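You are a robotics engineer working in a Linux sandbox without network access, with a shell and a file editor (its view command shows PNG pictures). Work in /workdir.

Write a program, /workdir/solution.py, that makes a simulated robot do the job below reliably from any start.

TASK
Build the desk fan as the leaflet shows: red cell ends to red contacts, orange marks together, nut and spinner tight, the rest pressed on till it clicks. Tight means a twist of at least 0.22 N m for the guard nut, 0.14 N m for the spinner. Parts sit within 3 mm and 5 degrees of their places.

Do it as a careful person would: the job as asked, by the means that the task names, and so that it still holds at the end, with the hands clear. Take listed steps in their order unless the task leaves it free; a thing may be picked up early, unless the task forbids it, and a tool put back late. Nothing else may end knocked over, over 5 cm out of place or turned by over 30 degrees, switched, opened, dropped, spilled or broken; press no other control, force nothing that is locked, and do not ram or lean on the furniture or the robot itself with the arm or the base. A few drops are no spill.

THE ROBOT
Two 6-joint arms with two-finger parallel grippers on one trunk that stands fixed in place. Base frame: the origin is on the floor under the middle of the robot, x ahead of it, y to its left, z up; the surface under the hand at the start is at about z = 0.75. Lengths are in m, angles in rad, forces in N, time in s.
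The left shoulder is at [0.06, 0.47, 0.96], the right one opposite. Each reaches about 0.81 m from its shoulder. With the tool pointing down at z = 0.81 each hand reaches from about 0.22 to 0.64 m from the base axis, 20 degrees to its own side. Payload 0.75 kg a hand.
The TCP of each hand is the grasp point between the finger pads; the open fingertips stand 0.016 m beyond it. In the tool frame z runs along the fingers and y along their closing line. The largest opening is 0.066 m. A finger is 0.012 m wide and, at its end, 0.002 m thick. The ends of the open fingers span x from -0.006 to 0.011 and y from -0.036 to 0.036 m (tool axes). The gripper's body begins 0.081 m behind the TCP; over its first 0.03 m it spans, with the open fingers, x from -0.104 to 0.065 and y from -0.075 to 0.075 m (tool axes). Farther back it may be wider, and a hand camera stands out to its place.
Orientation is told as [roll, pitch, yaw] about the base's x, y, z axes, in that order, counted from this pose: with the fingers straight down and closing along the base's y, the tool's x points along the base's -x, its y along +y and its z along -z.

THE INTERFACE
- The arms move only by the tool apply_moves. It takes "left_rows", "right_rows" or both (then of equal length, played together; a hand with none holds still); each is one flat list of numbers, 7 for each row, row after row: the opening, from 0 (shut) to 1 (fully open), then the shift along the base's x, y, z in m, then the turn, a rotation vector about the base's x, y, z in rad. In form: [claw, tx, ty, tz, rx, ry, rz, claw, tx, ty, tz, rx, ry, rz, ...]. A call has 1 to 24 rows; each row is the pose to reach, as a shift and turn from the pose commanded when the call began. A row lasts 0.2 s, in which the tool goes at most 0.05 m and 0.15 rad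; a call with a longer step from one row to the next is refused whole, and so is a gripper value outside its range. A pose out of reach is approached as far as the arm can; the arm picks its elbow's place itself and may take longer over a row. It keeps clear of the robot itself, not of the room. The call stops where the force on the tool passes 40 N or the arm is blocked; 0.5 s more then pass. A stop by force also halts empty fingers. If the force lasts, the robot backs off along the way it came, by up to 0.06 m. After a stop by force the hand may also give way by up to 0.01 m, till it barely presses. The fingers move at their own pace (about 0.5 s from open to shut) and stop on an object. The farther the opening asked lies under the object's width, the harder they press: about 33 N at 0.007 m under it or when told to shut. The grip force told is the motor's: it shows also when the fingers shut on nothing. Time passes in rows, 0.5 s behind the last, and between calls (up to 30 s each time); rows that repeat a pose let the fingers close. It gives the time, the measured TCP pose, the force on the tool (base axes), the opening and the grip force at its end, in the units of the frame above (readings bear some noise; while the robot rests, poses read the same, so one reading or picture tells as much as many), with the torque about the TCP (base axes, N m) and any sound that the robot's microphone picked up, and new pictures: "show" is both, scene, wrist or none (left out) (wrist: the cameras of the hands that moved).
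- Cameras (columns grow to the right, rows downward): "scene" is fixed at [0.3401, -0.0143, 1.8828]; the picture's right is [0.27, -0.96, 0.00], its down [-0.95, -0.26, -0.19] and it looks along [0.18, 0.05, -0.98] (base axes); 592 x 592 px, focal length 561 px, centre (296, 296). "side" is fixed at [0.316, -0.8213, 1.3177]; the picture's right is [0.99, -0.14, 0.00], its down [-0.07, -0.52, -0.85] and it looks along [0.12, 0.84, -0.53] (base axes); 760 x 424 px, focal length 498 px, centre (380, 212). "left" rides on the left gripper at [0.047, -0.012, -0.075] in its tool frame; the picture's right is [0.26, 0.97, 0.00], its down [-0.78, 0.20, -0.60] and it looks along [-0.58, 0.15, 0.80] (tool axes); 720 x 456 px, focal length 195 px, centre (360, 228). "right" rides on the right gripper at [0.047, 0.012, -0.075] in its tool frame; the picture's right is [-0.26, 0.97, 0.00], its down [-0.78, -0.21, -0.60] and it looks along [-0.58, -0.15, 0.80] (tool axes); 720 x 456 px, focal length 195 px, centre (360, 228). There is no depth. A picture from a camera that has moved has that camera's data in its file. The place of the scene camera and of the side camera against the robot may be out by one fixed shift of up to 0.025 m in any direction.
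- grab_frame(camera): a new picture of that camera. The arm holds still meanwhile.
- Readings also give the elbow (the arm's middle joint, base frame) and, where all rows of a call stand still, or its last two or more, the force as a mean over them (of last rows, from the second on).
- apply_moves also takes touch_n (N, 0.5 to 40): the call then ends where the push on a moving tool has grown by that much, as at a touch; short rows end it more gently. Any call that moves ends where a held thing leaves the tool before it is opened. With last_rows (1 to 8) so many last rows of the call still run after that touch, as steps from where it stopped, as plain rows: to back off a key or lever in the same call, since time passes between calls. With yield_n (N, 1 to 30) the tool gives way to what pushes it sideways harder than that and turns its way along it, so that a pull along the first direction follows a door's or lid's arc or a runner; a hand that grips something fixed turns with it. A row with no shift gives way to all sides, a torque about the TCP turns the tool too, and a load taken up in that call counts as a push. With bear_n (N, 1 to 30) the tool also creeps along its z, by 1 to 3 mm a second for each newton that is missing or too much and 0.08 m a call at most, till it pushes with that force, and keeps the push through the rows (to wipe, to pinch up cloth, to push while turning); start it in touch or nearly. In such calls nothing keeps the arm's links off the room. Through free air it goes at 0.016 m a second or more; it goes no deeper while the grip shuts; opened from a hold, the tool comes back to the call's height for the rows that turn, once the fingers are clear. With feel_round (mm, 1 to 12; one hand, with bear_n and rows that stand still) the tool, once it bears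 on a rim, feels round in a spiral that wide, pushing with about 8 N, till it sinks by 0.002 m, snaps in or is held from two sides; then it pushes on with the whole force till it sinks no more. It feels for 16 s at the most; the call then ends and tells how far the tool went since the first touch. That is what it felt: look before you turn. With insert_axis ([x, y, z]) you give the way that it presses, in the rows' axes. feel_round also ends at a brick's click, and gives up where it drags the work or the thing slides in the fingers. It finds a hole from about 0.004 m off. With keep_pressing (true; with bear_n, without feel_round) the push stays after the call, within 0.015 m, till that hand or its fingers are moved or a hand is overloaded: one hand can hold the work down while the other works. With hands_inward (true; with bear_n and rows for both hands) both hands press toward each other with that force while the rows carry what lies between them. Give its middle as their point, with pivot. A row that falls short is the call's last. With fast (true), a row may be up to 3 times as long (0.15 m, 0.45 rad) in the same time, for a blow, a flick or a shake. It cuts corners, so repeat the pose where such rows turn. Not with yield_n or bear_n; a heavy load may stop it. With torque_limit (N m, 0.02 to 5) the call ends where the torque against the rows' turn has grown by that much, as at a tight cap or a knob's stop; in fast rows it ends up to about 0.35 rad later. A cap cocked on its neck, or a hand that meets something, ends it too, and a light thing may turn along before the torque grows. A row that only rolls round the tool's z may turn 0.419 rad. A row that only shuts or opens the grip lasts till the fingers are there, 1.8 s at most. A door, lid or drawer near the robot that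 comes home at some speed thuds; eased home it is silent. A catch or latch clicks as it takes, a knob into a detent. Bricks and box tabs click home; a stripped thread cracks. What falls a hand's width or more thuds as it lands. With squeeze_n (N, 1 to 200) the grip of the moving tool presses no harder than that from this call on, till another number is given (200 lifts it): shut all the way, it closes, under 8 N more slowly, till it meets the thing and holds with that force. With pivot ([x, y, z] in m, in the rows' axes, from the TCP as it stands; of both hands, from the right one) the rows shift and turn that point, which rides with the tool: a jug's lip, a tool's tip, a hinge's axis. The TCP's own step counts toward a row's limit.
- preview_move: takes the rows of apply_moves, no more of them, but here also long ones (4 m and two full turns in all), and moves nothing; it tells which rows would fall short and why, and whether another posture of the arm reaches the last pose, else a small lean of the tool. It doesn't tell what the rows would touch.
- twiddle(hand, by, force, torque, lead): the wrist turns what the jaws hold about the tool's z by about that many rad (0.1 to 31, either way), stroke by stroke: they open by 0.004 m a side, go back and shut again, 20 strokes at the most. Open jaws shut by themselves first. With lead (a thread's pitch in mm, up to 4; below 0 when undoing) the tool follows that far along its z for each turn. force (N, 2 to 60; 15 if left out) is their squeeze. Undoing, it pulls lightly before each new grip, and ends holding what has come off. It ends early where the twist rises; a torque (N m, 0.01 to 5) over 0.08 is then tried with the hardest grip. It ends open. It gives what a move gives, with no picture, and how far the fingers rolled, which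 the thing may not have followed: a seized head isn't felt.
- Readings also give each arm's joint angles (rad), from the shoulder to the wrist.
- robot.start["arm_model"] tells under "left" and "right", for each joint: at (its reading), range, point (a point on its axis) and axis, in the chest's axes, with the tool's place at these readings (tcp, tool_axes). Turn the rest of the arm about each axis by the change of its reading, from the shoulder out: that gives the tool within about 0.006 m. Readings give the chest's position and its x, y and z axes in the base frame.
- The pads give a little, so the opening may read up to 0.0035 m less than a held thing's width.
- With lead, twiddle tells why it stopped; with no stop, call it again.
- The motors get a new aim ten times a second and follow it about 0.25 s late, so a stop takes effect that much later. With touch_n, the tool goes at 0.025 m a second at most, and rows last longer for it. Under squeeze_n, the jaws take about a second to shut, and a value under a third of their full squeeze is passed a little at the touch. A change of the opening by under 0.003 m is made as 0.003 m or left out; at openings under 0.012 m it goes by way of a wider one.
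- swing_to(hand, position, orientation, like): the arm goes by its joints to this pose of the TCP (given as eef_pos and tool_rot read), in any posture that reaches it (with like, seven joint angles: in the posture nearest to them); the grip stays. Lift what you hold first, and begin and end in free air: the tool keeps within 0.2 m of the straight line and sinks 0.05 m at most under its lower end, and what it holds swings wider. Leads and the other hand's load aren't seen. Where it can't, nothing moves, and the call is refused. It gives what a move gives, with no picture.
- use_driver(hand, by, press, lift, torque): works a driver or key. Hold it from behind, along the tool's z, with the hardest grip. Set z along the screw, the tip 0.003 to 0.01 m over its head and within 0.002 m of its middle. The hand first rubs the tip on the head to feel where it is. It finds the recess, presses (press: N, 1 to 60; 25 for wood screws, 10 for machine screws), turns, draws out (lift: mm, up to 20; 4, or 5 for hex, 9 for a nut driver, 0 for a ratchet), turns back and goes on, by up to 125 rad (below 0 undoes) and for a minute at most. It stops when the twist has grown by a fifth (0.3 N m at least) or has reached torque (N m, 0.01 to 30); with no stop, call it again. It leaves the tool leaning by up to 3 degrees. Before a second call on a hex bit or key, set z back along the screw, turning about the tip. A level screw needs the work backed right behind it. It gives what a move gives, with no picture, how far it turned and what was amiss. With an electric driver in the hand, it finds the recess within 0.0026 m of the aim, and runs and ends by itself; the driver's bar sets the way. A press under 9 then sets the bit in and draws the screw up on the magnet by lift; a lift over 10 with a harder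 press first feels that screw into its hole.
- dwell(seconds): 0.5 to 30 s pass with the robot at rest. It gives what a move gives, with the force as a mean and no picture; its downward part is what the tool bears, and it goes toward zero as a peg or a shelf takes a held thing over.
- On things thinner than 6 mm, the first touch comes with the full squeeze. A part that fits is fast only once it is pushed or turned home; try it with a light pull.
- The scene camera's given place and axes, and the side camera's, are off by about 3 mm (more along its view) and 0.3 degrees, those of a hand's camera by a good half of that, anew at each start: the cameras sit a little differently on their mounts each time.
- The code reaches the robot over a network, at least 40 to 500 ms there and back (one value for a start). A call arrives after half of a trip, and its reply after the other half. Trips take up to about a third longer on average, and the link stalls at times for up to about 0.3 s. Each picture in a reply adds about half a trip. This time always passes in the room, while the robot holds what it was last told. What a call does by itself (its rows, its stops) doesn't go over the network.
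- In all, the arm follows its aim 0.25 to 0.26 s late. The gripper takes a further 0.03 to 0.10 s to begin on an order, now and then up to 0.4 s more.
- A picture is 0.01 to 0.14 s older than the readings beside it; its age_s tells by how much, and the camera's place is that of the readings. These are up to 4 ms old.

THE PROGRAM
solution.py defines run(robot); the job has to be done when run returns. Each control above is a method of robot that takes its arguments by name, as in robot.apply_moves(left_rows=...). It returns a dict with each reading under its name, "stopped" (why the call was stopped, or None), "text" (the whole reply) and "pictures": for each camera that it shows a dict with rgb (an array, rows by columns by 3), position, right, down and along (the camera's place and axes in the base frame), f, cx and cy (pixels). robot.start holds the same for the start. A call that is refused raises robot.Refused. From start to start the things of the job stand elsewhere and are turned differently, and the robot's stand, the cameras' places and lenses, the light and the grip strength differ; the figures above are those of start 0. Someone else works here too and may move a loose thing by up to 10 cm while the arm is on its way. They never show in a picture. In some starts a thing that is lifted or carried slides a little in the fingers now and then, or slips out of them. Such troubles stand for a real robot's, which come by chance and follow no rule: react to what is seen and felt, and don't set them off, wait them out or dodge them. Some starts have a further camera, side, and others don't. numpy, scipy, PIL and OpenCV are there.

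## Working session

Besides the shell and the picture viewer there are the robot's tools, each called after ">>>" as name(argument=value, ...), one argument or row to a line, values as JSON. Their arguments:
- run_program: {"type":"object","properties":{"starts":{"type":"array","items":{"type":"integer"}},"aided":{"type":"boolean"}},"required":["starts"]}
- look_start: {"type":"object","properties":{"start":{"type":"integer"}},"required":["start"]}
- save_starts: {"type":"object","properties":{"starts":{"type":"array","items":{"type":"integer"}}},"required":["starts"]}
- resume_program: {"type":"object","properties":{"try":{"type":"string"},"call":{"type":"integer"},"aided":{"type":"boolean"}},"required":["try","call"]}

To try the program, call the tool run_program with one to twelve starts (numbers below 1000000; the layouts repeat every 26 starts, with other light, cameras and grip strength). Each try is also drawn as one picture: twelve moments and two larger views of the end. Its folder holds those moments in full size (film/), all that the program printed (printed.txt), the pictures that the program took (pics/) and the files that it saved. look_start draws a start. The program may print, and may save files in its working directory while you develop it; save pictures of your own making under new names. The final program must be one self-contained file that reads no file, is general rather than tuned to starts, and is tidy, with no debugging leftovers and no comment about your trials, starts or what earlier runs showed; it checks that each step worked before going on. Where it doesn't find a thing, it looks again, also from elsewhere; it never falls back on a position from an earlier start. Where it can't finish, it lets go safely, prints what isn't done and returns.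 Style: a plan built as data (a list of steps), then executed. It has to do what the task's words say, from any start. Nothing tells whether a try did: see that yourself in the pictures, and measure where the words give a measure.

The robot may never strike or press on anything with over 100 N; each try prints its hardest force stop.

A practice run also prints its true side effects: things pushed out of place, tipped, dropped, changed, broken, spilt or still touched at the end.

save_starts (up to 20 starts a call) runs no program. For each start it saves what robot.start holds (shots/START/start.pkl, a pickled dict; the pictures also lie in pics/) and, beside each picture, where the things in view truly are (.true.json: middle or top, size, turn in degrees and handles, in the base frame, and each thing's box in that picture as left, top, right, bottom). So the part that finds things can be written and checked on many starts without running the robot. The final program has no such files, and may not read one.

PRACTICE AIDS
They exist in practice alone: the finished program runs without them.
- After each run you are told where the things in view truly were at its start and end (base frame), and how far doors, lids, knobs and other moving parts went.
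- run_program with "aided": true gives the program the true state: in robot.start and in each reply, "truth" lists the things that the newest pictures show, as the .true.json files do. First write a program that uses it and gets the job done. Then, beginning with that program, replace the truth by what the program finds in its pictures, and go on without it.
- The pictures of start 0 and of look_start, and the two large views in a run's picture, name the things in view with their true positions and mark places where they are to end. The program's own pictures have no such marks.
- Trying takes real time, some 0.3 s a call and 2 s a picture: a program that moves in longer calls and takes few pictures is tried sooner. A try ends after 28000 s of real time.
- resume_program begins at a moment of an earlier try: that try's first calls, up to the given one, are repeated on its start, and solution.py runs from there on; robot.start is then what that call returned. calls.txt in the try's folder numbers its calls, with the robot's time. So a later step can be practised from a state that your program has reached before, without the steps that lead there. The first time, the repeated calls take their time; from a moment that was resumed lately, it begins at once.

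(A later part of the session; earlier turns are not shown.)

View /tmp/a.png

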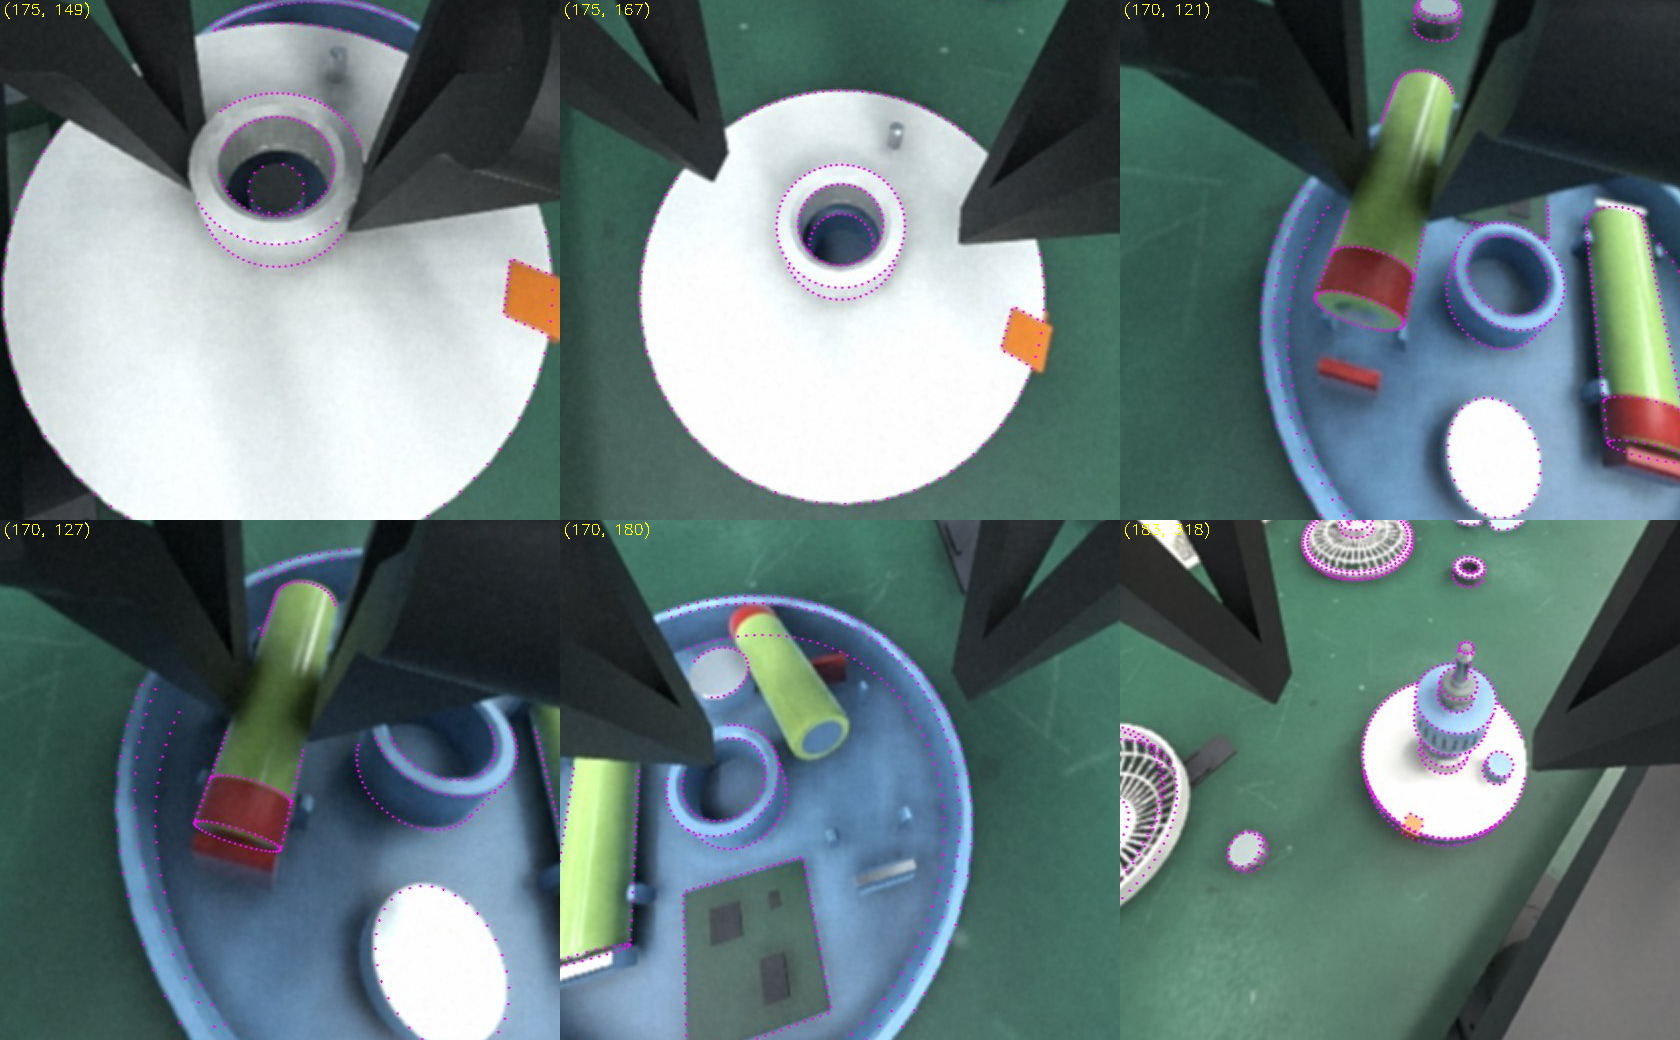

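```bash
cd /workdir && wc -l src/*.py && ls runs | tail -15 && cat dev/S
```

```text
   115 src/a_head.py
   228 src/b_shapes.py
   181 src/c_view.py
   157 src/d_belief.py
   262 src/e_arm.py
   149 src/f_find.py
   301 src/g_bench.py
   148 src/h_plan.py
   558 src/i_skills.py
  2099 total
048_start165
049_start165
050_start165
051_start165
051_start170
051_start175
051_start176
051_start177
051_start178
051_start179
051_start180
051_start181
051_start182
051_start183
051_start184
#!/bin/bash
# S run[_startN] [pattern] : summary lines
case $1 in *_*) g=$1;; *) g="$1*";; esac
for d in $(ls -d /workdir/runs/$g); do echo; echo -n "## ${d##*/}: "; grep '  @ ' $d/log.txt | grep -E "${2:-.}" | grep -v 'refit base None' | sed 's/  @ //; s/  */ /g; s/\[ /[/g; s/ \]/]/g; s/\.0)/)/g' | cut -c1-${W:-160} | tr '\n' '|' | sed 's/|\([0-9]* ==\)/\n\1/g'; done
```

```bash
cd /workdir && cat src/i_skills.py
```

```text
# ---------------------------------------------------------------- the work

@dataclass(frozen=True)
class Step:
    """One step of the leaflet. Lengths are in mm.

    onto, seat: the part that takes it, and its place on that part; entry: how far
    over that place it meets the other part; push: where fingertips can press on it;
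    thread: the length and pitch of its thread; twist: the torque (N m) that makes it tight;
    handle: where the fan can be carried by it; snug: whether its place has to be felt for.
    """
    name: str
    shape: Shape
    action: Callable
    onto: str = None
    seat: tuple = (0, 0, 0)
    entry: float = 0.0
    push: Grip = None
    thread: tuple = (0, 0)
    twist: float = 0.0
    handle: Grip = None
    snug: bool = False


class Builder:
    """Carries out the steps."""

    FORCES = (12, 18, 23)
    STROKE = 2.65

    def __init__(self, robot, plan):
        self.plan = plan
        self.troubles = Trouble, robot.Refused, ValueError
        self.bench = Bench(robot, {step.name: step.shape for step in plan})
        self.parts = self.bench.parts
        self.steps = {self.parts[step.name]: step for step in plan}
        self.base = self.parts[plan[0].name]
        self.site = self.choose_site()

    # ------------------------------------------------------------ taking and putting

    def opening_at(self, part, tool):
        """The widest opening round the part that leaves the fingers room at this pose."""
        for margin in (14, 11, 8, 6):
            opening = min((part.grip.width + margin) * MM, FULL_OPENING)
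            if self.bench.room(gripper_cloud(opening), [tool], self.bench.group(part))[0] > 2.5 * MM:
                break
        return opening

    def check_lying(self, arm, part):
        """Looks whether a loose part is where it should be."""
        view = self.bench.look(arm, part)
        fit = self.bench.refit(view, part, ON_TABLE if part.stands() else PROPPED)
        unlike = self.bench.group(part) == [part] and self.bench.likeness(view, part) < 0.45
        if (fit or 0) < FIT_ENOUGH or unlike or not self.bench.right_way_round(view, part):
            self.bench.mislay(part)
            raise Trouble(f"the {part.name} is not where it was")

    def check_load(self, arm, view):
        """Sees how the load sits in the fingers."""
        fit = self.bench.refit(view, arm.load, IN_HAND, arm.tool.pose() @ FINGERTIPS)
        if (fit or 0) < 0.2 or not self.bench.right_way_round(view, arm.load):
            raise Trouble(f"the {arm.load.name} sits badly in the fingers")

    def take(self, part, carry):
        if np.isinf(carry.cost):
            self.bench.mislay(part)
            raise Trouble(f"there is no way to get hold of the {part.name}")
        arm, grip = carry.arm, part.grip
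        cloud = moved(inverse(part.pose()), self.bench.cloud_of(part))
        wide = cloud[length(cloud[:, :2]) > (grip.aside + grip.width / 2 - 6) * MM]
        tool = part.pose() @ carry.hold
        clear = moved(part.pose(), wide)[:, 2].max() - moved(tool, gripper_cloud(0))[:, 2].min()
        arm.opening = FULL_OPENING
        self.bench.travel(arm, raised(tool, clear + 30 * MM))
        self.check_lying(arm, part)
        tool = part.pose() @ carry.hold
        arm.set_opening(self.opening_at(part, tool))
        arm.settle(raised(tool, clear + 3 * MM))
        arm.sink_to(tool[2, 3])
        arm.set_opening(0, squeeze_n=200)
        if not grip.width - 5 < arm.width / MM < grip.width + 4:
            raise Trouble(f"the fingers missed the {part.name}")
        part.strayed = has_fallen(part)
        local = inverse(arm.tool.pose()) @ part.pose()
        part.put(arm.tool, pose((0, -(local @ carry.hold @ FINGERTIPS)[1, 3], 0)) @ local)
        part.loosen(arm.tool.pose() @ FINGERTIPS, spread((0.8, 0.3, 0.8), 3 if grip.aside else 1))
        arm.load, arm.load_width = part, arm.width
        self.bench.lift(arm, 30 * MM)
        self.check_load(arm, self.bench.look(arm, part))

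    def release(self, arm, onto=None):
        """Lets the load go where it is and rises clear of it."""
        part, arm.load = arm.load, None
        arm.relax()
        part.attach(onto)
        arm.set_opening(self.opening_at(part, arm.tool.pose()))
        self.withdraw(arm, part)

    def withdraw(self, arm, part):
        tips = (arm.tool.pose() @ FINGERTIPS)[2, 3]
        self.bench.lift(arm, np.clip(self.bench.cloud_of(part)[:, 2].max() - tips, 0, 40 * MM) + 25 * MM)
        arm.set_opening(FULL_OPENING)

    def put_down(self, arm, goal):
        part = arm.load
        self.bench.travel(arm, raised(goal @ inverse(part.local), 25 * MM))
        self.check_load(arm, self.bench.look(arm, part))
        tool = goal @ inverse(part.local)
        arm.settle(raised(tool, 6 * MM))
        arm.sink_to(tool[2, 3] - 1.5 * MM)
        landed = pose((*(part.middle() - moved(goal, part.shape.middle * UP))[:2], 0)) @ goal
        self.release(arm)
        part.put(None, landed)
        part.loosen(pose(part.middle()), 1.5 * ON_TABLE[0])
        if part.strayed:
            self.bench.need(part)
        else:
            self.check_lying(arm, part)

    def shift(self, part, goals, costs):
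        """Moves a part on the table to the best of these poses."""
        carry = Planner(self.bench, part).direct(goals, costs)
        self.take(part, carry)
        self.put_down(carry.arm, carry.goal)

    # ------------------------------------------------------------ the building site

    def height_of(self, step):
        return step.seat[2] * MM + (self.height_of(self.steps[self.parts[step.onto]]) if step.onto else 0)

    def keep_off(self, step):
        """How far from the fan's axis a part has to lie, to be out of the way and yet to be got at in its turn."""
        high = self.height_of(step) + step.shape.top > 60 * MM
        return (0.14 + step.shape.radius) if high else (0.1 + step.shape.extent)

    def stations(self, part):
        keep_off = 0 if part is self.base else self.keep_off(self.steps[part])
        return Planner(self.bench, part).stations(self.site, keep_off)

    def in_the_way(self, site):
        return [step for step in self.plan[1:] for part in [self.parts[step.name]]
                if part.known and not part.parent and length(part.middle()[:2] - site) < self.keep_off(step)]

    def choose_site(self):
        """A place between the arms that both reach at the fan's full height, with little in the way."""
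        middle = np.mean([arm.stand.place()[:2] for arm in self.bench.arms], axis=0)
        sites = middle + [(x, y) for x in (0.245, 0.26, 0.275) for y in (-0.045, -0.03, -0.015)]
        reach = np.max([length(sites - arm.stand.place()[:2]) for arm in self.bench.arms], axis=0)
        costs = (40 * reach + [len(self.in_the_way(site)) for site in sites]
                 + 10 * ramp(on_map(depth_in(1 - self.bench.foreign), sites), 0.085, 0.06))
        return sites[costs.argmin()]

    def clear_site(self, but=None):
        for step in self.in_the_way(self.site):
            if step is not but:
                part = self.parts[step.name]
                self.bench.need(part)
                self.shift(part, *self.stations(part))

    def keep_site(self, step, leeway):
        """Clears away what has come in the way of the work, and fetches the fan back if it has wandered."""
        self.clear_site(but=step)
        if length(self.base.place()[:2] - self.site) > leeway and not self.in_the_way(self.site):
            self.shift(self.base, pose((*self.site, TABLE)) @ spins(10), 0.0)

    def make_room(self, part):
        """Moves away whatever lies nearest to the part."""
        nearest = min((other for other in self.bench.known(but=[part]) if not other.parent),
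                      key=lambda other: length(other.middle()[:2] - part.middle()[:2]) - other.shape.radius)
        self.shift(nearest, *self.stations(nearest))

    def set_up(self, step):
        """Clears the site and sets the base there, turned to suit the parts that have to match its direction."""
        self.site = self.choose_site()
        for _ in range(2):
            if self.in_the_way(self.site):
                self.clear_site()
                self.bench.need(self.base)
        goals, costs = pose((*self.site, TABLE)) @ spins(10), 0.0
        for other in self.plan:
            if other.shape in (CELL, LID) and self.parts[other.name].known:
                planner = Planner(self.bench, self.parts[other.name])
                seat = pose(np.multiply(other.seat, MM)) @ unturned(planner.part)
                tools = goals[:, None] @ seat @ planner.holds
                efforts = [planner.taking(arm) + arm.strain(tools) for arm in self.bench.arms]
                costs += np.min(efforts, axis=(0, 2), initial=12)
        self.shift(self.parts[step.name], goals, costs)

    # ------------------------------------------------------------ fitting a part

    def seats(self, step):
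        """The poses in which the step's part is in its place."""
        seat = self.parts[step.onto].pose() @ pose(np.multiply(step.seat, MM))
        if step.shape is CELL:
            seat = seat @ about_y(np.pi / 2)
        return seat @ spins(360 if step.shape is LID else 10)

    def misfit(self, step):
        """How far the part is from its place: sideways and upward (mm), and turned (degrees)."""
        frame = self.parts[step.name].pose()
        error = inverse(self.seats(step)[0]) @ frame
        shift = frame[:3, 3] - self.seats(step)[0, :3, 3]
        turn = length(difference(pose(), error)[3:]) if step.shape is LID else angle_between(error[:3, 2], UP)
        return length(shift[:2]) / MM, shift[2] / MM, turn / DEG

    def seated(self, step, height=0.0):
        """The part's pose in its support, this high (mm) over its place and turned about its axis as it is now."""
        seat = self.seats(step)[0]
        spin = about_z(heading((inverse(seat) @ self.parts[step.name].pose())[:3, 0]))
        return inverse(self.parts[step.onto].pose()) @ raised(seat, height * MM) @ spin

    def look_at_fan(self, arm):
        view = self.bench.look(arm, self.base, arm.load)
        if arm.load:
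            self.check_load(arm, view)
        fit = self.bench.refit(view, self.base, ON_TABLE, least=70)
        if fit is not None and fit < FIT_ENOUGH:
            raise Trouble("the fan is not where it was")
        return view

    def inspect(self, arm, step):
        """Looks whether the part lies on its place, and tells how high over it. If not, it counts as loose."""
        part = self.parts[step.name]
        expected = self.seated(step, np.clip(self.misfit(step)[1], 0, step.thread[0] + 3))
        part.known = False
        try:
            view = self.bench.look(arm, self.base)
        finally:
            part.known = True
        self.base.loosen(self.base.pose(), ON_TABLE[0])
        part.loosen(pose(part.middle()), SEATED[0])
        self.bench.belief.absorb(self.bench.outlines(view, self.bench.group(self.base)))
        fit = self.bench.refit(view, part, SEATED, expected=expected)
        aside, height, turn = self.misfit(step)
        if (fit or 0) < (0.15 if step.twist else 0.38) or height < -3.5 or not self.bench.right_way_round(view, part):
            part.lose()
            raise Trouble(f"the {part.name} is not on its place")
        if aside > 3 or turn > (4 if step.shape is LID else 10) or height > step.thread[0] + 7:
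            part.attach(None)
            raise Trouble(f"the {part.name} lies askew")
        return height

    def fetch(self, step):
        """Gets the part into a hand in a grip that suits its place."""
        part = self.parts[step.name]
        for attempt in range(5):
            carry = Planner(self.bench, part).toward(self.seats(step), self.base.place()[:2], self.keep_off(step))
            if np.isinf(carry.cost) and not attempt and part.cloud()[:, 2].min() < TABLE + 4 * MM:
                self.make_room(part)
                continue
            seat = inverse(self.parts[step.onto].pose()) @ carry.goal
            self.take(part, carry)
            if carry.last:
                return carry.arm, seat
            self.put_down(carry.arm, carry.goal)
        raise Trouble(f"no good grip on the {part.name} came about")

    def lay_on(self, step):
        """Brings the part onto its place, as far as it goes without force. The hand keeps hold of it."""
        part, support = self.parts[step.name], self.parts[step.onto]
        arm, seat = self.fetch(step)

        def tool(height):
            return raised(support.pose() @ seat @ inverse(part.local), height)

        top = self.bench.cloud_of(self.base)[:, 2].max()
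        hover = top - moved(support.pose() @ seat, part.shape.cloud)[:, 2].min() + 22 * MM
        if part.shape.radius > 25 * MM:
            self.bench.travel(arm, pose(0.06 * (tool(0)[:3, 0] - tool(0)[:3, 2]) * [1, 1, 0]) @ tool(hover), above=True)
            self.look_at_fan(arm)
        for _ in range(3):
            self.bench.travel(arm, tool(hover))
            if not self.bench.right_way_round(self.look_at_fan(arm), support):
                raise Trouble("the fan has turned")
            held = part.local
            self.lower(arm, step, tool(0))
            if self.has_entered(arm, step):
                return arm
            if (abs(difference(held, part.local)) > spread(3, 5)).any():
                break
        raise Trouble(f"the {part.name} does not go on")

    def lower(self, arm, step, tool):
        """Lowers the load toward its place, where the tool has this pose. A snug part is also tried round about."""
        arm.sounds.clear()
        for shift in [(0, 0, 0), *circle(1.5 * MM, 0, 5)]:
            arm.settle(pose(shift) @ raised(tool, (step.entry + 3) * MM), within=0.9 * MM)
            if not step.snug or arm.feel_down(tool[2, 3] + (step.entry - 5) * MM):
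                arm.sink_to(tool[2, 3] + step.thread[0] * MM)
                break

    def has_entered(self, arm, step):
        """Looks whether the part in the hand has found its way onto its place. If not, it is drawn off again."""
        self.check_load(arm, self.bench.look(arm, self.base, arm.load))
        _, height, turn = self.misfit(step)
        entered = height < max(step.entry - 3, step.thread[0] + 2.5) and turn < 6
        return arm.clicked() or entered or self.is_caught(arm, step)

    def is_caught(self, arm, step):
        """Lifts the load a little. If the fan comes up with it, sets both back and tells so."""
        start, seat, outcomes = arm.tool.pose(), self.seats(step)[0], [(0.4, False)]
        self.bench.lift(arm, 20 * MM)
        view = self.bench.look(arm, self.base, arm.load)
        before = self.bench.belief.saved()
        for motion in (pose(), arm.tool.pose() @ inverse(start)):
            fit = self.bench.refit(view, self.base, PROPPED[:1], expected=motion @ self.base.pose())
            outcomes.append((fit or 0, self.seats(step)[0, 2, 3] > seat[2, 3] + 7 * MM))
            self.bench.belief.restore(before)
        _, caught = max(outcomes)
        if caught:
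            arm.follow(straight(arm.tool.pose(), start, 6 * MM) + [start])
        return caught

    def press_home(self, arm):
        """Presses harder and harder till the part clicks, and then once more."""
        goal = raised(arm.tool.pose(), -2 * MM)
        for force in self.FORCES:
            arm.press(goal, force)
            goal[2, 3] = arm.tool.place()[2] - 2 * MM
            if arm.clicked():
                arm.press(goal, min(force + 3, 20))
            if arm.clicked() or arm.push() > 30:
                break

    def reach_for(self, part, grip, tilts, depth=0.0):
        """Brings the open hand that suits best over a part on the fan."""
        arm, hold = Planner(self.bench, part).reaching(grip.holds(tilts, depth), grip.width)
        arm.opening = FULL_OPENING
        self.bench.travel(arm, raised(part.pose() @ hold, 25 * MM))
        return arm, hold

    def tamp(self, step):
        """Presses the part home with the fingertips."""
        part = self.parts[step.name]
        tilts, depth = (range(66, 115, 8), -8.5) if step.shape is CELL else (TILTS[:4], 0)
        arm, hold = self.reach_for(part, step.push, tilts, depth)
        self.inspect(arm, step)
        tool = part.pose() @ hold
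        arm.set_opening(step.push.width * MM)
        arm.settle(raised(tool, 4 * MM))
        arm.sounds.clear()
        arm.sink_to(tool[2, 3])
        self.press_home(arm)
        arm.relax()
        self.withdraw(arm, part)
        return arm

    def make_fast(self, step):
        """From now on the part counts as sitting exactly in its place."""
        part = self.parts[step.name]
        part.put(self.parts[step.onto], self.seated(step))
        part.loosen(part.pose(), spread(0.3, 0.4))
        if step.handle:
            self.base.grip = Grip(step.handle.width, step.handle.low + self.height_of(step) / MM)

    def click_on(self, step):
        part = self.parts[step.name]
        if not part.parent:
            arm = self.lay_on(step)
            if arm.points_down():
                self.press_home(arm)
                if not arm.clicked() and not self.has_entered(arm, step):
                    raise Trouble(f"the {part.name} has turned in the fingers")
            self.release(arm, self.parts[step.onto])
            if self.inspect(arm, step) < 2.5 and arm.clicked():
                return self.make_fast(step)
        arm = self.tamp(step)
        if self.inspect(arm, step) > (2.5 if arm.clicked() else 1.2):
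            raise Trouble(f"the {part.name} does not click home")
        return self.make_fast(step)

    def slip_on(self, step):
        """Puts on a part that a nut is going to hold."""
        part = self.parts[step.name]
        if part.parent:
            arm, _ = self.reach_for(part, part.grip, TILTS[:4])
        else:
            arm = self.lay_on(step)
            if step.push and arm.points_down():
                arm.press(raised(arm.tool.pose(), -2 * MM), self.FORCES[1])
            self.release(arm, self.parts[step.onto])
        if self.inspect(arm, step) > 2.5:
            part.attach(None)
            raise Trouble(f"the {part.name} sits too high")
        self.make_fast(step)

    # ------------------------------------------------------------ screwing

    def grip_on_axis(self, arm, step, squeeze):
        """Takes hold of a nut with the wrist rolled back and its axis on the thread's."""
        part, grip = self.parts[step.name], step.shape.grip

        def tool():
            place = self.parts[step.onto].pose() @ along_z(part.local[2, 3] + 5 * MM + FINGERTIPS[2, 3])
            return from_polar(arm, *polar(arm, place)[:3], roll=-self.STROKE)

        arm.set_opening((grip.width + 14) * MM)
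        arm.swing_joints(arm.angles_for(raised(tool(), 12 * MM)))
        part.loosen(part.pose(), spread((0, 0, 0.5), 0))
        self.look_at_fan(arm)
        arm.settle(tool())
        arm.set_opening(0, squeeze_n=squeeze)
        if abs(arm.width / MM - grip.width) > 5:
            part.lose()
            raise Trouble(f"the fingers missed the {part.name}")

    def tighten(self, arm, twist):
        """Turns on in small steps, pressing the fan onto the table, till the torque is well over `twist`."""
        arm.set_opening(0, squeeze_n=200)
        arm.bear(9)
        slack = 0
        while arm.command[5] < self.STROKE and slack < 6:
            arm.send([arm.command + 4 * ROLL] * 2)
            torque = arm.reply[arm.hand + "_ft_torque"][2]
            if torque > 1.4 * twist + 0.17:
                return True
            slack = slack + 1 if torque < 0.13 else 0
        return False

    def screw_on(self, step):
        part, (thread, pitch) = self.parts[step.name], step.thread
        if not part.parent:
            arm = self.lay_on(step)
            arm.press(raised(arm.tool.pose(), -2 * MM), 2)
            self.release(arm, self.parts[step.onto])
            self.inspect(arm, step)
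        arm, _ = self.reach_for(part, part.grip, [0])
        home = self.base.place()
        for _ in range(int(thread / pitch * np.pi / self.STROKE) + 5):
            self.grip_on_axis(arm, step, 15)
            arm.bear(2)
            homeward = np.clip(home - self.base.place(), -3 * MM, 3 * MM) * [1, 1, 0]
            end = np.r_[joint_angles(pose(homeward) @ chain(arm.command)[-1])[:5], self.STROKE]
            free = arm.send(np.linspace(arm.command, end, 15)[1:], torque_limit=0.12)
            turns = (arm.joints.angles[5] + self.STROKE) / (2 * np.pi)
            part.local = along_z(max(part.local[2, 3] - turns * pitch * MM, step.seat[2] * MM))
            if not free and self.tighten(arm, step.twist):
                break
        else:
            raise Trouble(f"the {part.name} does not get tight")
        arm.bear(0)
        arm.set_opening(self.opening_at(part, arm.tool.pose()))
        self.withdraw(arm, part)
        self.bench.refit(self.look_at_fan(arm), part, ON_THREAD, expected=part.local)
        if self.misfit(step)[1] > 2.8:
            raise Trouble(f"the {part.name} is jammed")
        self.make_fast(step)

    # ------------------------------------------------------------ the whole job

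    def set_aside(self, arm):
        """Sets the load down on a free spot, allowing for its hanging lower than is known."""
        part = arm.load
        stations, costs = self.stations(part)
        tools = stations @ inverse(part.local)
        tool = tools[np.argmin(arm.strain(tools) + costs)]
        self.bench.lift(arm, 40 * MM)
        self.bench.travel(arm, raised(tool, 50 * MM))
        self.bench.lift(arm, -45 * MM)
        arm.sink_to(tool[2, 3])
        self.release(arm)

    def let_go(self, arm):
        """Sets down whatever the hand holds, and draws it clear."""
        part = arm.load
        if part:
            arm.load = None
            arm.send([arm.command] * 3)
            arm.load, arm.load_width = part if arm.width > 0.5 * MM else None, arm.width
        step = self.steps.get(arm.load)
        if step and step.onto and np.less(self.misfit(step), (8, step.entry, 10)).all():
            return self.release(arm, self.parts[step.onto])
        if arm.load:
            self.set_aside(arm)
        if part:
            self.bench.mislay(part)
        elif arm.tool.place()[2] < 1.0:
            arm.relax()
            arm.set_opening(arm.width + 10 * MM)
            self.bench.lift(arm, 50 * MM)

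    def locate(self, step):
        """Finds the step's part. One that is nowhere else may have dropped into its place, and is looked for there."""
        part = self.parts[step.name]
        strayed = part.strayed
        self.bench.need(self.base)
        found = self.bench.find(part)
        if strayed and step.onto and (not found or np.less(self.misfit(step), (4, step.entry, 10)).all()):
            part.put(self.parts[step.onto], self.seated(step, step.thread[0]))
            part.known, part.strayed = True, False
        if not part.known:
            raise Trouble(f"the {part.name} is not to be seen")

    def carry_out(self, step):
        """Tries a step till it has worked, each time from what is seen then."""
        self.bench.mishaps.clear()
        for attempt in range(8):
            try:
                if attempt:
                    for arm in self.bench.arms:
                        self.let_go(arm)
                        self.bench.park(arm)
                if not self.bench.surveyed:
                    self.bench.survey()
                self.locate(step)
                if step.onto and not self.parts[step.name].parent and attempt < 5:
                    self.keep_site(step, (30 if attempt > 2 else 60) * MM)
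                step.action(self, step)
                return True
            except self.troubles as trouble:
                print(f"{step.name}: {trouble}")
                self.bench.mishaps += [arm.tool.pose() for arm in self.bench.arms]
        return False

    def finish(self):
        for arm in self.bench.arms:
            for action in (self.let_go, self.bench.park):
                try:
                    action(arm)
                except self.troubles as trouble:
                    print(f"{arm.hand} arm: {trouble}")


def unturned(part):
    """The part's attitude as it would be if it pointed along x."""
    frame = pose(turn=part.pose()[:3, :3])
    return about_z(-heading(frame[:3, 2 if part.shape is CELL else 0])) @ frame


PLAN = [
    Step("base", BASE, Builder.set_up),
    Step("first cell", CELL, Builder.click_on, "base", (0, -38, 14), entry=16, push=Grip(7, -3.5, 3.5)),
    Step("second cell", CELL, Builder.click_on, "base", (0, 38, 14), entry=16, push=Grip(7, -3.5, 3.5)),
    Step("lid", LID, Builder.click_on, "base", (0, 0, 20), entry=7, push=Grip(34, 26), handle=LID.grip),
    Step("speed wheel", WHEEL, Builder.click_on, "lid", (46, 0, 11), entry=11, push=Grip(0, 18), snug=True),
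    Step("column", COLUMN, Builder.click_on, "lid", (0, 0, -15), entry=42, push=Grip(0, 86), handle=COLUMN.grip),
    Step("motor pod", POD, Builder.click_on, "column", (0, 0, 74), entry=13, push=Grip(38, 44), handle=Grip(8, 91)),
    Step("deep guard", GUARD, Builder.slip_on, "motor pod", (0, 0, 44), entry=21),
    Step("guard nut", NUT, Builder.screw_on, "motor pod", (0, 0, 47), entry=17, thread=(8, 1.25), twist=0.22),
    Step("propeller", PROPELLER, Builder.slip_on, "motor pod", (0, 0, 66), entry=35, push=Grip(22, 23)),
    Step("spinner", SPINNER, Builder.screw_on, "motor pod", (0, 0, 91), entry=10, thread=(7, 1.1), twist=0.14,
         handle=SPINNER.grip),
    Step("domed guard", DOME, Builder.click_on, "deep guard", (0, 0, 38.5), entry=7, push=Grip(33, 42),
         handle=DOME.grip),
    Step("hub cap", CAP, Builder.click_on, "domed guard", (0, 0, 35), entry=8, push=Grip(0, 18)),
]


def run(robot):
    builder = Builder(robot, PLAN)
    steps = list(PLAN)
    try:
        while steps and builder.carry_out(steps[0]):
            steps.pop(0)
    finally:
        builder.finish()
        print("Not done: " + ", ".join(step.name for step in steps) if steps else "The fan is built.")
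```

```bash
cd /workdir && cat src/g_bench.py; dev/S 051_start175 | tr '|' '\n' | sed -n 1,70p
```

```text
# ---------------------------------------------------------------- looking and moving about the bench

def polar(arm, frame):
    """A pose of the tool as heading and distance from the shoulder, height, tilt outward, lean and roll."""
    away = frame[:2, 3] - arm.shoulder[:2]
    turn = about_y(np.pi) @ about_z(-heading(away)) @ frame
    pitch, lean, roll = Rotation.from_matrix(turn[:3, :3]).as_euler("YXZ")
    return np.array([heading(away), length(away), frame[2, 3], -pitch, lean, roll])


def from_polar(arm, direction, distance, z, tilt=0.0, lean=0.0, roll=0.0):
    return (pose((*arm.shoulder[:2], z), direction * UP) @ pose((distance, 0, 0), (0, np.pi - tilt, 0))
            @ about_x(lean) @ about_z(roll))


def straight(start, end, pitch):
    """Poses from behind `start` up to `end`."""
    step = difference(start, end)
    count = 1 + int(max(length(step[:3]) / pitch, length(step[3:]) / 0.12))
    return [pose(start[:3, 3] + share * step[:3], share * step[3:]) @ pose(turn=start[:3, :3])
            for share in np.arange(1, count + 1) / count]


# Poses, as in `polar` for the left arm, from which a hand looks the table over: degrees, m, m, degrees, degrees.
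SURVEY = [(-40, 0.42, 1.0, 0, 0), (-45, 0.52, 0.9, 0, -80), (-25, 0.45, 0.9, -15, 0), (-15, 0.45, 0.9, 0, 80),
          (-15, 0.55, 0.9, 25, 0)]
LOOKOUTS = [(-62, 0.45, 1.03, 0, 0), (-38, 0.55, 1.0, 20, 0), (-10, 0.55, 1.0, 20, 0), (-15, 0.3, 1.0, 0, 0)]

# By how much a part may have shifted since it was last seen: first as is usual, then after a mishap.
ON_TABLE = spread((1, 1, 0.2), (0, 0, 1.5)), spread((6, 6, 0.2), (0, 0, 8))
PROPPED = spread(1.5, 3), spread((6, 6, 4), 8)
IN_HAND = spread((0.6, 0.25, 0.6), (0.8, 1.5, 1)), spread((4, 0.6, 4), (3, 12, 6))
SEATED = spread((0.5, 0.5, 2), 1.2), spread(4, 7)
ON_THREAD = (spread((0.2, 0.2, 2), 0.3),)
CARRIED_OFF = ON_TABLE[0], spread((50, 50, 0), (0, 0, 5))

FIT_ENOUGH = 0.25


class Bench:
    """The arms, the parts and what is in the way.

    foreign: where MAP is covered by other things than table and parts;
    mishaps: poses of a tool in which the present step has gone wrong.
    """

    def __init__(self, robot, shapes):
        self.robot = robot
        self.belief = Belief()
        self.camera = Body(self.belief, None, View.told_pose(robot.start["pictures"]["scene"]), spread(12, 0.35))
        self.arms = [Arm(robot, self.belief, hand) for hand in ("left", "right")]
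        self.parts = {name: Part(self.belief, name, shape) for name, shape in shapes.items()}
        self.foreign = np.zeros(MAP.shape[:2], np.uint8)
        self.mishaps = []
        self.surveyed = False
        for arm in self.arms:
            self.belief.absorb([Outline(View(robot.start["pictures"][arm.hand], arm.camera), Fingers(arm), [])])

    def known(self, but=()):
        return [part for part in self.parts.values() if part.known and part not in but]

    def missing(self):
        return [part for part in self.parts.values() if not part.known]

    def group(self, *parts):
        """These parts and all that sits on them."""
        return [other for other in self.known() if any(other.rides_on(part) for part in parts)]

    def cloud_of(self, part):
        return np.vstack([other.cloud() for other in self.group(part)])

    def mislay(self, part):
        """Gives up a part's place. The partly built fan is not searched for, but fitted anew from where it was."""
        if self.group(part) == [part]:
            part.lose()
        else:
            part.put(None, pose((*part.place()[:2], TABLE), heading(part.pose()[:3, 0]) * UP))
            part.loosen(part.pose(), ON_TABLE[1])

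    def nearer_arm(self, place):
        return min(self.arms, key=lambda arm: length(place[:2] - arm.shoulder[:2]))

    # ------------------------------------------------------------ looking

    def outlines(self, view, parts):
        return outlines_of(view, parts, self.known())

    def look(self, arm, *unsure):
        """Takes a picture with a hand's camera and corrects the arm by all parts in it but the unsure ones."""
        view = arm.view()
        unsure = self.group(*unsure, *(part for part in self.known() if part.strayed))
        self.belief.absorb(self.outlines(view, self.known(but=unsure)))
        return view

    def refit(self, view, part, doubts, frame=None, least=20, expected=None):
        """Fits a part, with all that sits on it, to the picture; a wider doubt has to earn its place.

        The first doubt is about the `expected` pose in the part's parent, if one is given.
        Tells how well they agree, or None if fewer than `least` edge points are in sight.
        """
        before, outcomes = self.belief.saved(), []
        if agreement(self.outlines(view, self.group(part)))[1] < least:
            return None
        for rank, doubt in enumerate(doubts):
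            self.belief.restore(before)
            if rank == 0 and expected is not None:
                part.put(part.parent, expected)
            part.loosen(pose(part.middle()) if frame is None else frame, doubt)
            self.belief.absorb(self.outlines(view, self.group(part)))
            fit, count = agreement(self.outlines(view, self.group(part)))
            if rank == 0 or fit > FIT_ENOUGH:
                outcomes.append((fit - rank * (0.06 + 1 / np.sqrt(count + 1)), fit, self.belief.saved()))
        _, fit, state = max(outcomes, key=lambda outcome: outcome[0])
        self.belief.restore(state)
        return fit

    def likeness(self, view, part, reach=0.0, steps=1):
        view.explain(self.known(but=[part]))
        return Guess(part.shape, part.pose()).improved(view, self.known(but=[part]), reach, steps).score

    def right_way_round(self, view, part):
        """Tells whether the part's red or orange patch is where it is thought to be, if that is in sight."""
        points = moved(part.pose(), part.shape.sign)
        pixels = view.project(points[~hidden_by(self.known(), points, view.eye())])
        pixels = pixels[view.shows(pixels)] if len(pixels) else []
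        return len(pixels) < 5 or view.sample(view.paint(part.shape.marks[0][-1]), pixels).mean() > 0.25

    def spin_round(self, view, part):
        """Finds anew how a standing part is turned about its axis, by the patches of those that sit on it."""
        telling = [other for other in self.group(part) if len(other.shape.sign)]
        frames, scores = part.pose() @ spins(4), []
        for frame in frames:
            part.put(None, frame)
            scores.append(sum(self.likeness(view, other) for other in telling) - 0.08 * bool(scores))
        part.put(None, frames[np.argmax(scores)])
        self.refit(view, part, ON_TABLE)
        part.loosen(part.pose(), 2 * ON_TABLE[0])

    def pick_out(self, view, parts, fallen):
        """Finds what the picture shows of these parts on the table, the large ones first."""
        for small in (False, True):
            view.explain(self.known())
            candidates = {part: sightings(view, part.shape, self.known(), fallen)
                          for part in parts if part.shape.small == small}
            for part, guess in share_out(view, candidates):
                self.adopt(view, part, guess)

    def adopt(self, view, part, guess):
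        part.put(None, guess.frame)
        part.known = True
        part.loosen(pose(part.middle()), spread((20, 20, 0), (0, 0, 5)))
        self.belief.absorb(self.outlines(view, [part]), search=False)
        part.loosen(pose(part.middle()), (ON_TABLE if part.stands() else PROPPED)[0])

    def overview(self, fallen=True):
        """Checks by the scene camera that the loose parts are where they were, and looks for the missing ones."""
        view = View(self.robot.grab_frame(camera="scene")["pictures"]["scene"], self.camera)
        view.open *= view.outside(cloud for arm in self.arms for cloud in arm.clouds())
        for part in self.known():
            group = self.group(part)
            in_sight = view.shows(view.project(part.cloud())) & ~hidden_by(self.known(group), part.cloud(), view.eye())
            if part.parent or in_sight.mean() < 0.9:
                continue
            if group == [part] and self.likeness(view, part, 5 * MM, 11) < 0.5:
                part.lose()
            elif group != [part] and (agreement(self.outlines(view, group))[0] < 0.4
                                      or not all(self.right_way_round(view, other) for other in group)):
                self.refit(view, part, CARRIED_OFF)
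                self.spin_round(view, part)
        self.pick_out(view, self.missing(), fallen)
        seen = from_above(view, view.outside(part.cloud() for part in self.known()), TABLE) > 0.9
        foreign = np.uint8(seen & (from_above(view, view.paint("green"), TABLE) < 0.5))
        self.foreign[seen] = cv2.morphologyEx(foreign, cv2.MORPH_OPEN, np.ones((4, 4)))[seen]

    def tour(self, arm, stops):
        """Takes a hand's camera round these poses, yielding its pictures."""
        arm.opening = FULL_OPENING
        for direction, distance, z, tilt, roll in stops:
            goal = from_polar(arm, arm.side * direction * DEG, distance, z, tilt * DEG, 0, arm.side * roll * DEG)
            self.travel(arm, goal, above=True)
            yield self.look(arm)

    def survey(self):
        """Finds the parts and learns the errors of both arms from them."""
        for arm in sorted(self.arms, key=lambda arm: arm.tool.place()[0]):
            self.park(arm)
        self.overview(fallen=False)
        for arm in self.arms:
            for view in self.tour(arm, SURVEY):
                self.pick_out(view, self.missing(), fallen=False)
        self.surveyed = True

    def examine(self, part):
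        """Sees from close by how a part lies."""
        arm = self.nearer_arm(part.middle())
        direction, distance, z = polar(arm, pose(part.middle()))[:3]
        arm.opening = FULL_OPENING
        aim = from_polar(arm, direction, min(distance, 0.7), z, 45 * DEG * ramp(distance, 0.5, 0.75))
        self.travel(arm, aim @ along_z(-0.08), above=True)
        part.lose()
        view = self.look(arm)
        view.explain(self.known())
        guesses = sightings(view, part.shape, self.known(), fallen=True)
        guesses.append(Guess(part.shape, part.pose()).improved(view, self.known(), 5 * MM, 21))
        for guess in guesses:
            guess.score += 0.1 * (length(guess.middle() - part.middle()) < 15 * MM)
        for _, guess in share_out(view, {part: best_of(guesses)}):
            self.adopt(view, part, guess)

    def search(self, part):
        """Looks for a missing part from ever more places, yielding after each."""
        for arm in self.arms:
            self.park(arm)
        yield self.overview()
        for arm in sorted(self.arms, key=lambda arm: arm is not self.nearer_arm(part.place())):
            for view in self.tour(arm, LOOKOUTS):
                yield self.pick_out(view, [part], fallen=True)

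    def confirm(self, part):
        if part.known and part.strayed:
            self.examine(part)
            part.strayed = not part.known
        return part.known

    def find(self, part):
        """Tells whether the part's place is known, after a search if need be."""
        return self.confirm(part) or any(self.confirm(part) for _ in self.search(part))

    def need(self, part):
        self.overview()
        if not self.find(part):
            raise Trouble(f"the {part.name} is not to be seen")

    # ------------------------------------------------------------ moving

    def room(self, cloud, frames, but=()):
        """For each pose, how far the cloud keeps from all parts except those in `but`."""
        points = placed(np.asarray(frames), cloud)
        gaps = np.full(len(points), Shape.MARGIN * MM)
        low, high = points.min(1), points.max(1)
        for part in self.known(but):
            frame = part.pose()
            near = length(np.clip(frame[:3, 3], low, high) - frame[:3, 3]) < part.shape.extent + 0.03
            if near.any():
                gaps[near] = np.minimum(gaps[near], part.shape.gap(moved(inverse(frame), points[near])).min(1))
        return gaps

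    def route(self, arm, goal, above):
        """Poses that lead up and across, no higher than needed, and down to the goal unless `above` will do."""
        start, end = polar(arm, arm.tool.pose()), polar(arm, goal)
        cloud = gripper_cloud(max(arm.width, arm.opening))
        if arm.load:
            cloud = np.vstack([cloud, moved(arm.load.local, arm.load.shape.cloud)])

        def within_reach(direction, distance, z, tilt, lean, roll):
            wrist_height = min(z + LINKS[5] * np.cos(tilt) * np.cos(lean) - arm.shoulder[2], 0.55)
            distance = min(distance, np.sqrt(0.597 ** 2 - wrist_height ** 2) + LINKS[5] * np.sin(tilt))
            frame = from_polar(arm, direction, distance, z, tilt, lean, roll)
            twist, bend = arm.angles_for(frame)[3:5]
            if tilt > 0 and bend * np.cos(twist) < 0.15:
                return within_reach(direction, distance, z, tilt - 2 * DEG, lean, roll)
            return frame

        def leg(first, last):
            change = (last - first) / [0.06, 0.035, 0.03, 0.1, 0.1, 0.11]
            return [within_reach(*values) for values in np.linspace(first, last, 2 + int(length(change)))]

        for height in max(start[2], end[2]) + np.arange(0, 0.32, 0.02):
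            first, last = (np.r_[values[:2], height, values[3:]] for values in (start, end))
            across = leg(first, last)
            lowest = placed(np.array(across), cloud)[..., 2].min()
            if min(self.room(cloud, across, self.group(arm.load)).min(), lowest - TABLE) > 18 * MM:
                down = leg(last, end)[1:-1] + [goal]
                if above:
                    down = down[:np.cumprod(self.room(cloud, down, self.group(arm.load)) > 18 * MM).sum()]
                return leg(start, first)[1:-1] + across + down
        raise Trouble(f"the {arm.hand} arm finds no free way")

    def drive(self, arm, goal, above=False):
        """Goes to the goal by a free way. One stop is put down to the friction of a stretched arm."""
        for _ in range(2):
            step = difference(arm.tool.pose(), goal)
            near = length(step[:2]) < 8 * MM and length(step[3:]) < 0.15
            *way, end = [arm.tool.pose(), goal] if near else self.route(arm, goal, above)
            arm.trim = np.zeros(6)
            if arm.follow(way + straight(way[-1], end, 12 * MM) + [end, end]):
                return
        raise Trouble(f"the {arm.hand} arm was stopped on its way")

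    def park(self, arm):
        goal = from_polar(arm, -arm.side * 88 * DEG, 0.24, 1.02)
        if length(goal[:3, 3] - arm.tool.place()) > 0.05:
            self.drive(arm, goal)

    def travel(self, arm, goal, above=False):
        """Goes to the goal, once the other arm is out of the way."""
        self.park(self.arms[arm is self.arms[0]])
        self.drive(arm, goal, above)

    def lift(self, arm, height):
        arm.follow(straight(arm.tool.pose(), raised(arm.tool.pose(), height), 12 * MM))

## 051_start175: 0 == base t=0
3 overview missing ['base', 'cell1', 'cell2', 'lid'] -> []
28 take spinner r 0.6 44/0/0/12 > 32/0/0/-22
50 take base r 8.2 51/0/0/104 > 52/0/0/-16
74 == first cell t=142
75 take cell1 l 10.0 69/34/-4/12 > 59/8/31/75
90 hover err [-1.3 -1.3 -0.3] [(10, 40)]
99 laid [0.4 0.2 1.]
104 inspect cell1 [0.1 0.2 0.3] err [-0.2 0.3 0.2] ['snap']
105 == second cell t=194
106 take cell2 l 3.7 37/7/-5/-34 > 51/2/8/74
120 hover err [-1. 0.1 -1.1] [(1, 40)]
126 laid [0.9 0.2 0.2]
133 inspect cell2 [0.5 -0.4 1.9] err [-0.3 0.2 -0.4] ['snap']
134 == lid t=236
135 take lid l 0.6 47/0/0/12 > 55/0/0/-115
149 hover err [-0.6 0.5 -0.1] [(0, 41)]
151 hover err [0. 0.4 -0.] [(0, 41)]
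160 laid [1. 1. 0.9]
167 inspect lid [0.1 -0.2 0.6] err [-0. 0. -0.2] ['snap']
168 == speed wheel t=286
169 take wheel l 1.7 26/0/0/2 > 55/0/0/-5
182 hover err [0. -0.7 0.] [(1, 101)]
188 laid [0.5 -0. 0.3]
195 inspect wheel [0.1 -0.2 0.1] err [-0.5 0.2 -0.1] ['snap']
196 == column t=326
197 take column r 1.3 47/0/0/3 > 51/0/0/6
212 hover err [-1.1 0. -0.5] [(0, -160)]
217 laid [0.1 1.1 0.]
224 inspect column [0.2 -0.5 0.4] err [-0.7 0.1 -0.5] ['snap']
225 == motor pod t=371
226 take pod r 2.1 62/24/2/5 > 50/24/2/5
235 TROUBLE the motor pod slipped in the right hand
248 adopt pod 0.89 [464.1 -130.8 750.] tilt 0 [-1.9 -9.8 0.] [(0, 113)]
248 overview missing ['pod'] -> []
251 adopt pod 0.91 [464.5 -130.8 750.] tilt 0 [-1.5 -9.8 0.] [(0, 113)]
251 take pod r 0.0 53/0/0/0 > 51/0/0/6
263 hover err [0.2 0.9 -0.3] [(0, 129)]
265 hover err [-0.7 0.5 0.] [(1, 129)]
271 laid [1. 0.6 0.5]
279 inspect pod [0.1 -1.2 0.4] err [0.4 0.3 -1.2] ['snap']
280 == deep guard t=464
281 take deep l 0.2 54/0/0/-57 > 51/0/0/-33
297 hover err [-1. 0.2 0.5] [(0, -159)]
299 hover err [-1. 0.1 0.3] [(0, -159)]
305 laid [0.6 0.3 0.2]
310 inspect deep [0.3 0.1 0.2] err [0.3 -0.2 0.1] []
311 == guard nut t=515
312 take nut r 2.1 51/0/0/2 > 51/0/0/6
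326 hover err [0.1 0.1 0.6] [(2, -138)]
331 laid [0.8 8.1 0.3]
337 inspect nut [0.2 7.9 0.4] err [-0.1 -0.1 -0.1] []
415 tighten True 0.52
421 == propeller t=706
422 take prop r 4.7 70/40/2/2 > 50/40/3/4
437 hover err [-2.7 -0.1 -0.6] [(0, -87)]
439 hover err [-2.7 0.3 0.9] [(1, -87)]
444 laid [0.1 -0.1 0.2]
449 inspect prop [0.2 -0.4 0.6] err [-2. 0. -0.4] []
450 == spinner t=756
451 take spinner r 1.9 32/0/0/7 > 51/0/0/8
463 hover err [0.1 0.2 -0.5] [(1, 25)]
468 laid [0.7 6.8 1.]
474 inspect spinner [0.3 6. 0.5] err [0.2 0. -1.] []
550 tighten True 0.43
556 == domed guard t=934
557 take dome r 3.1 67/32/-1/-1 > 50/32/0/1
569 DROP domed guard [559.6 -25.7 828.1]
570 TROUBLE the domed guard slipped in the right hand
```

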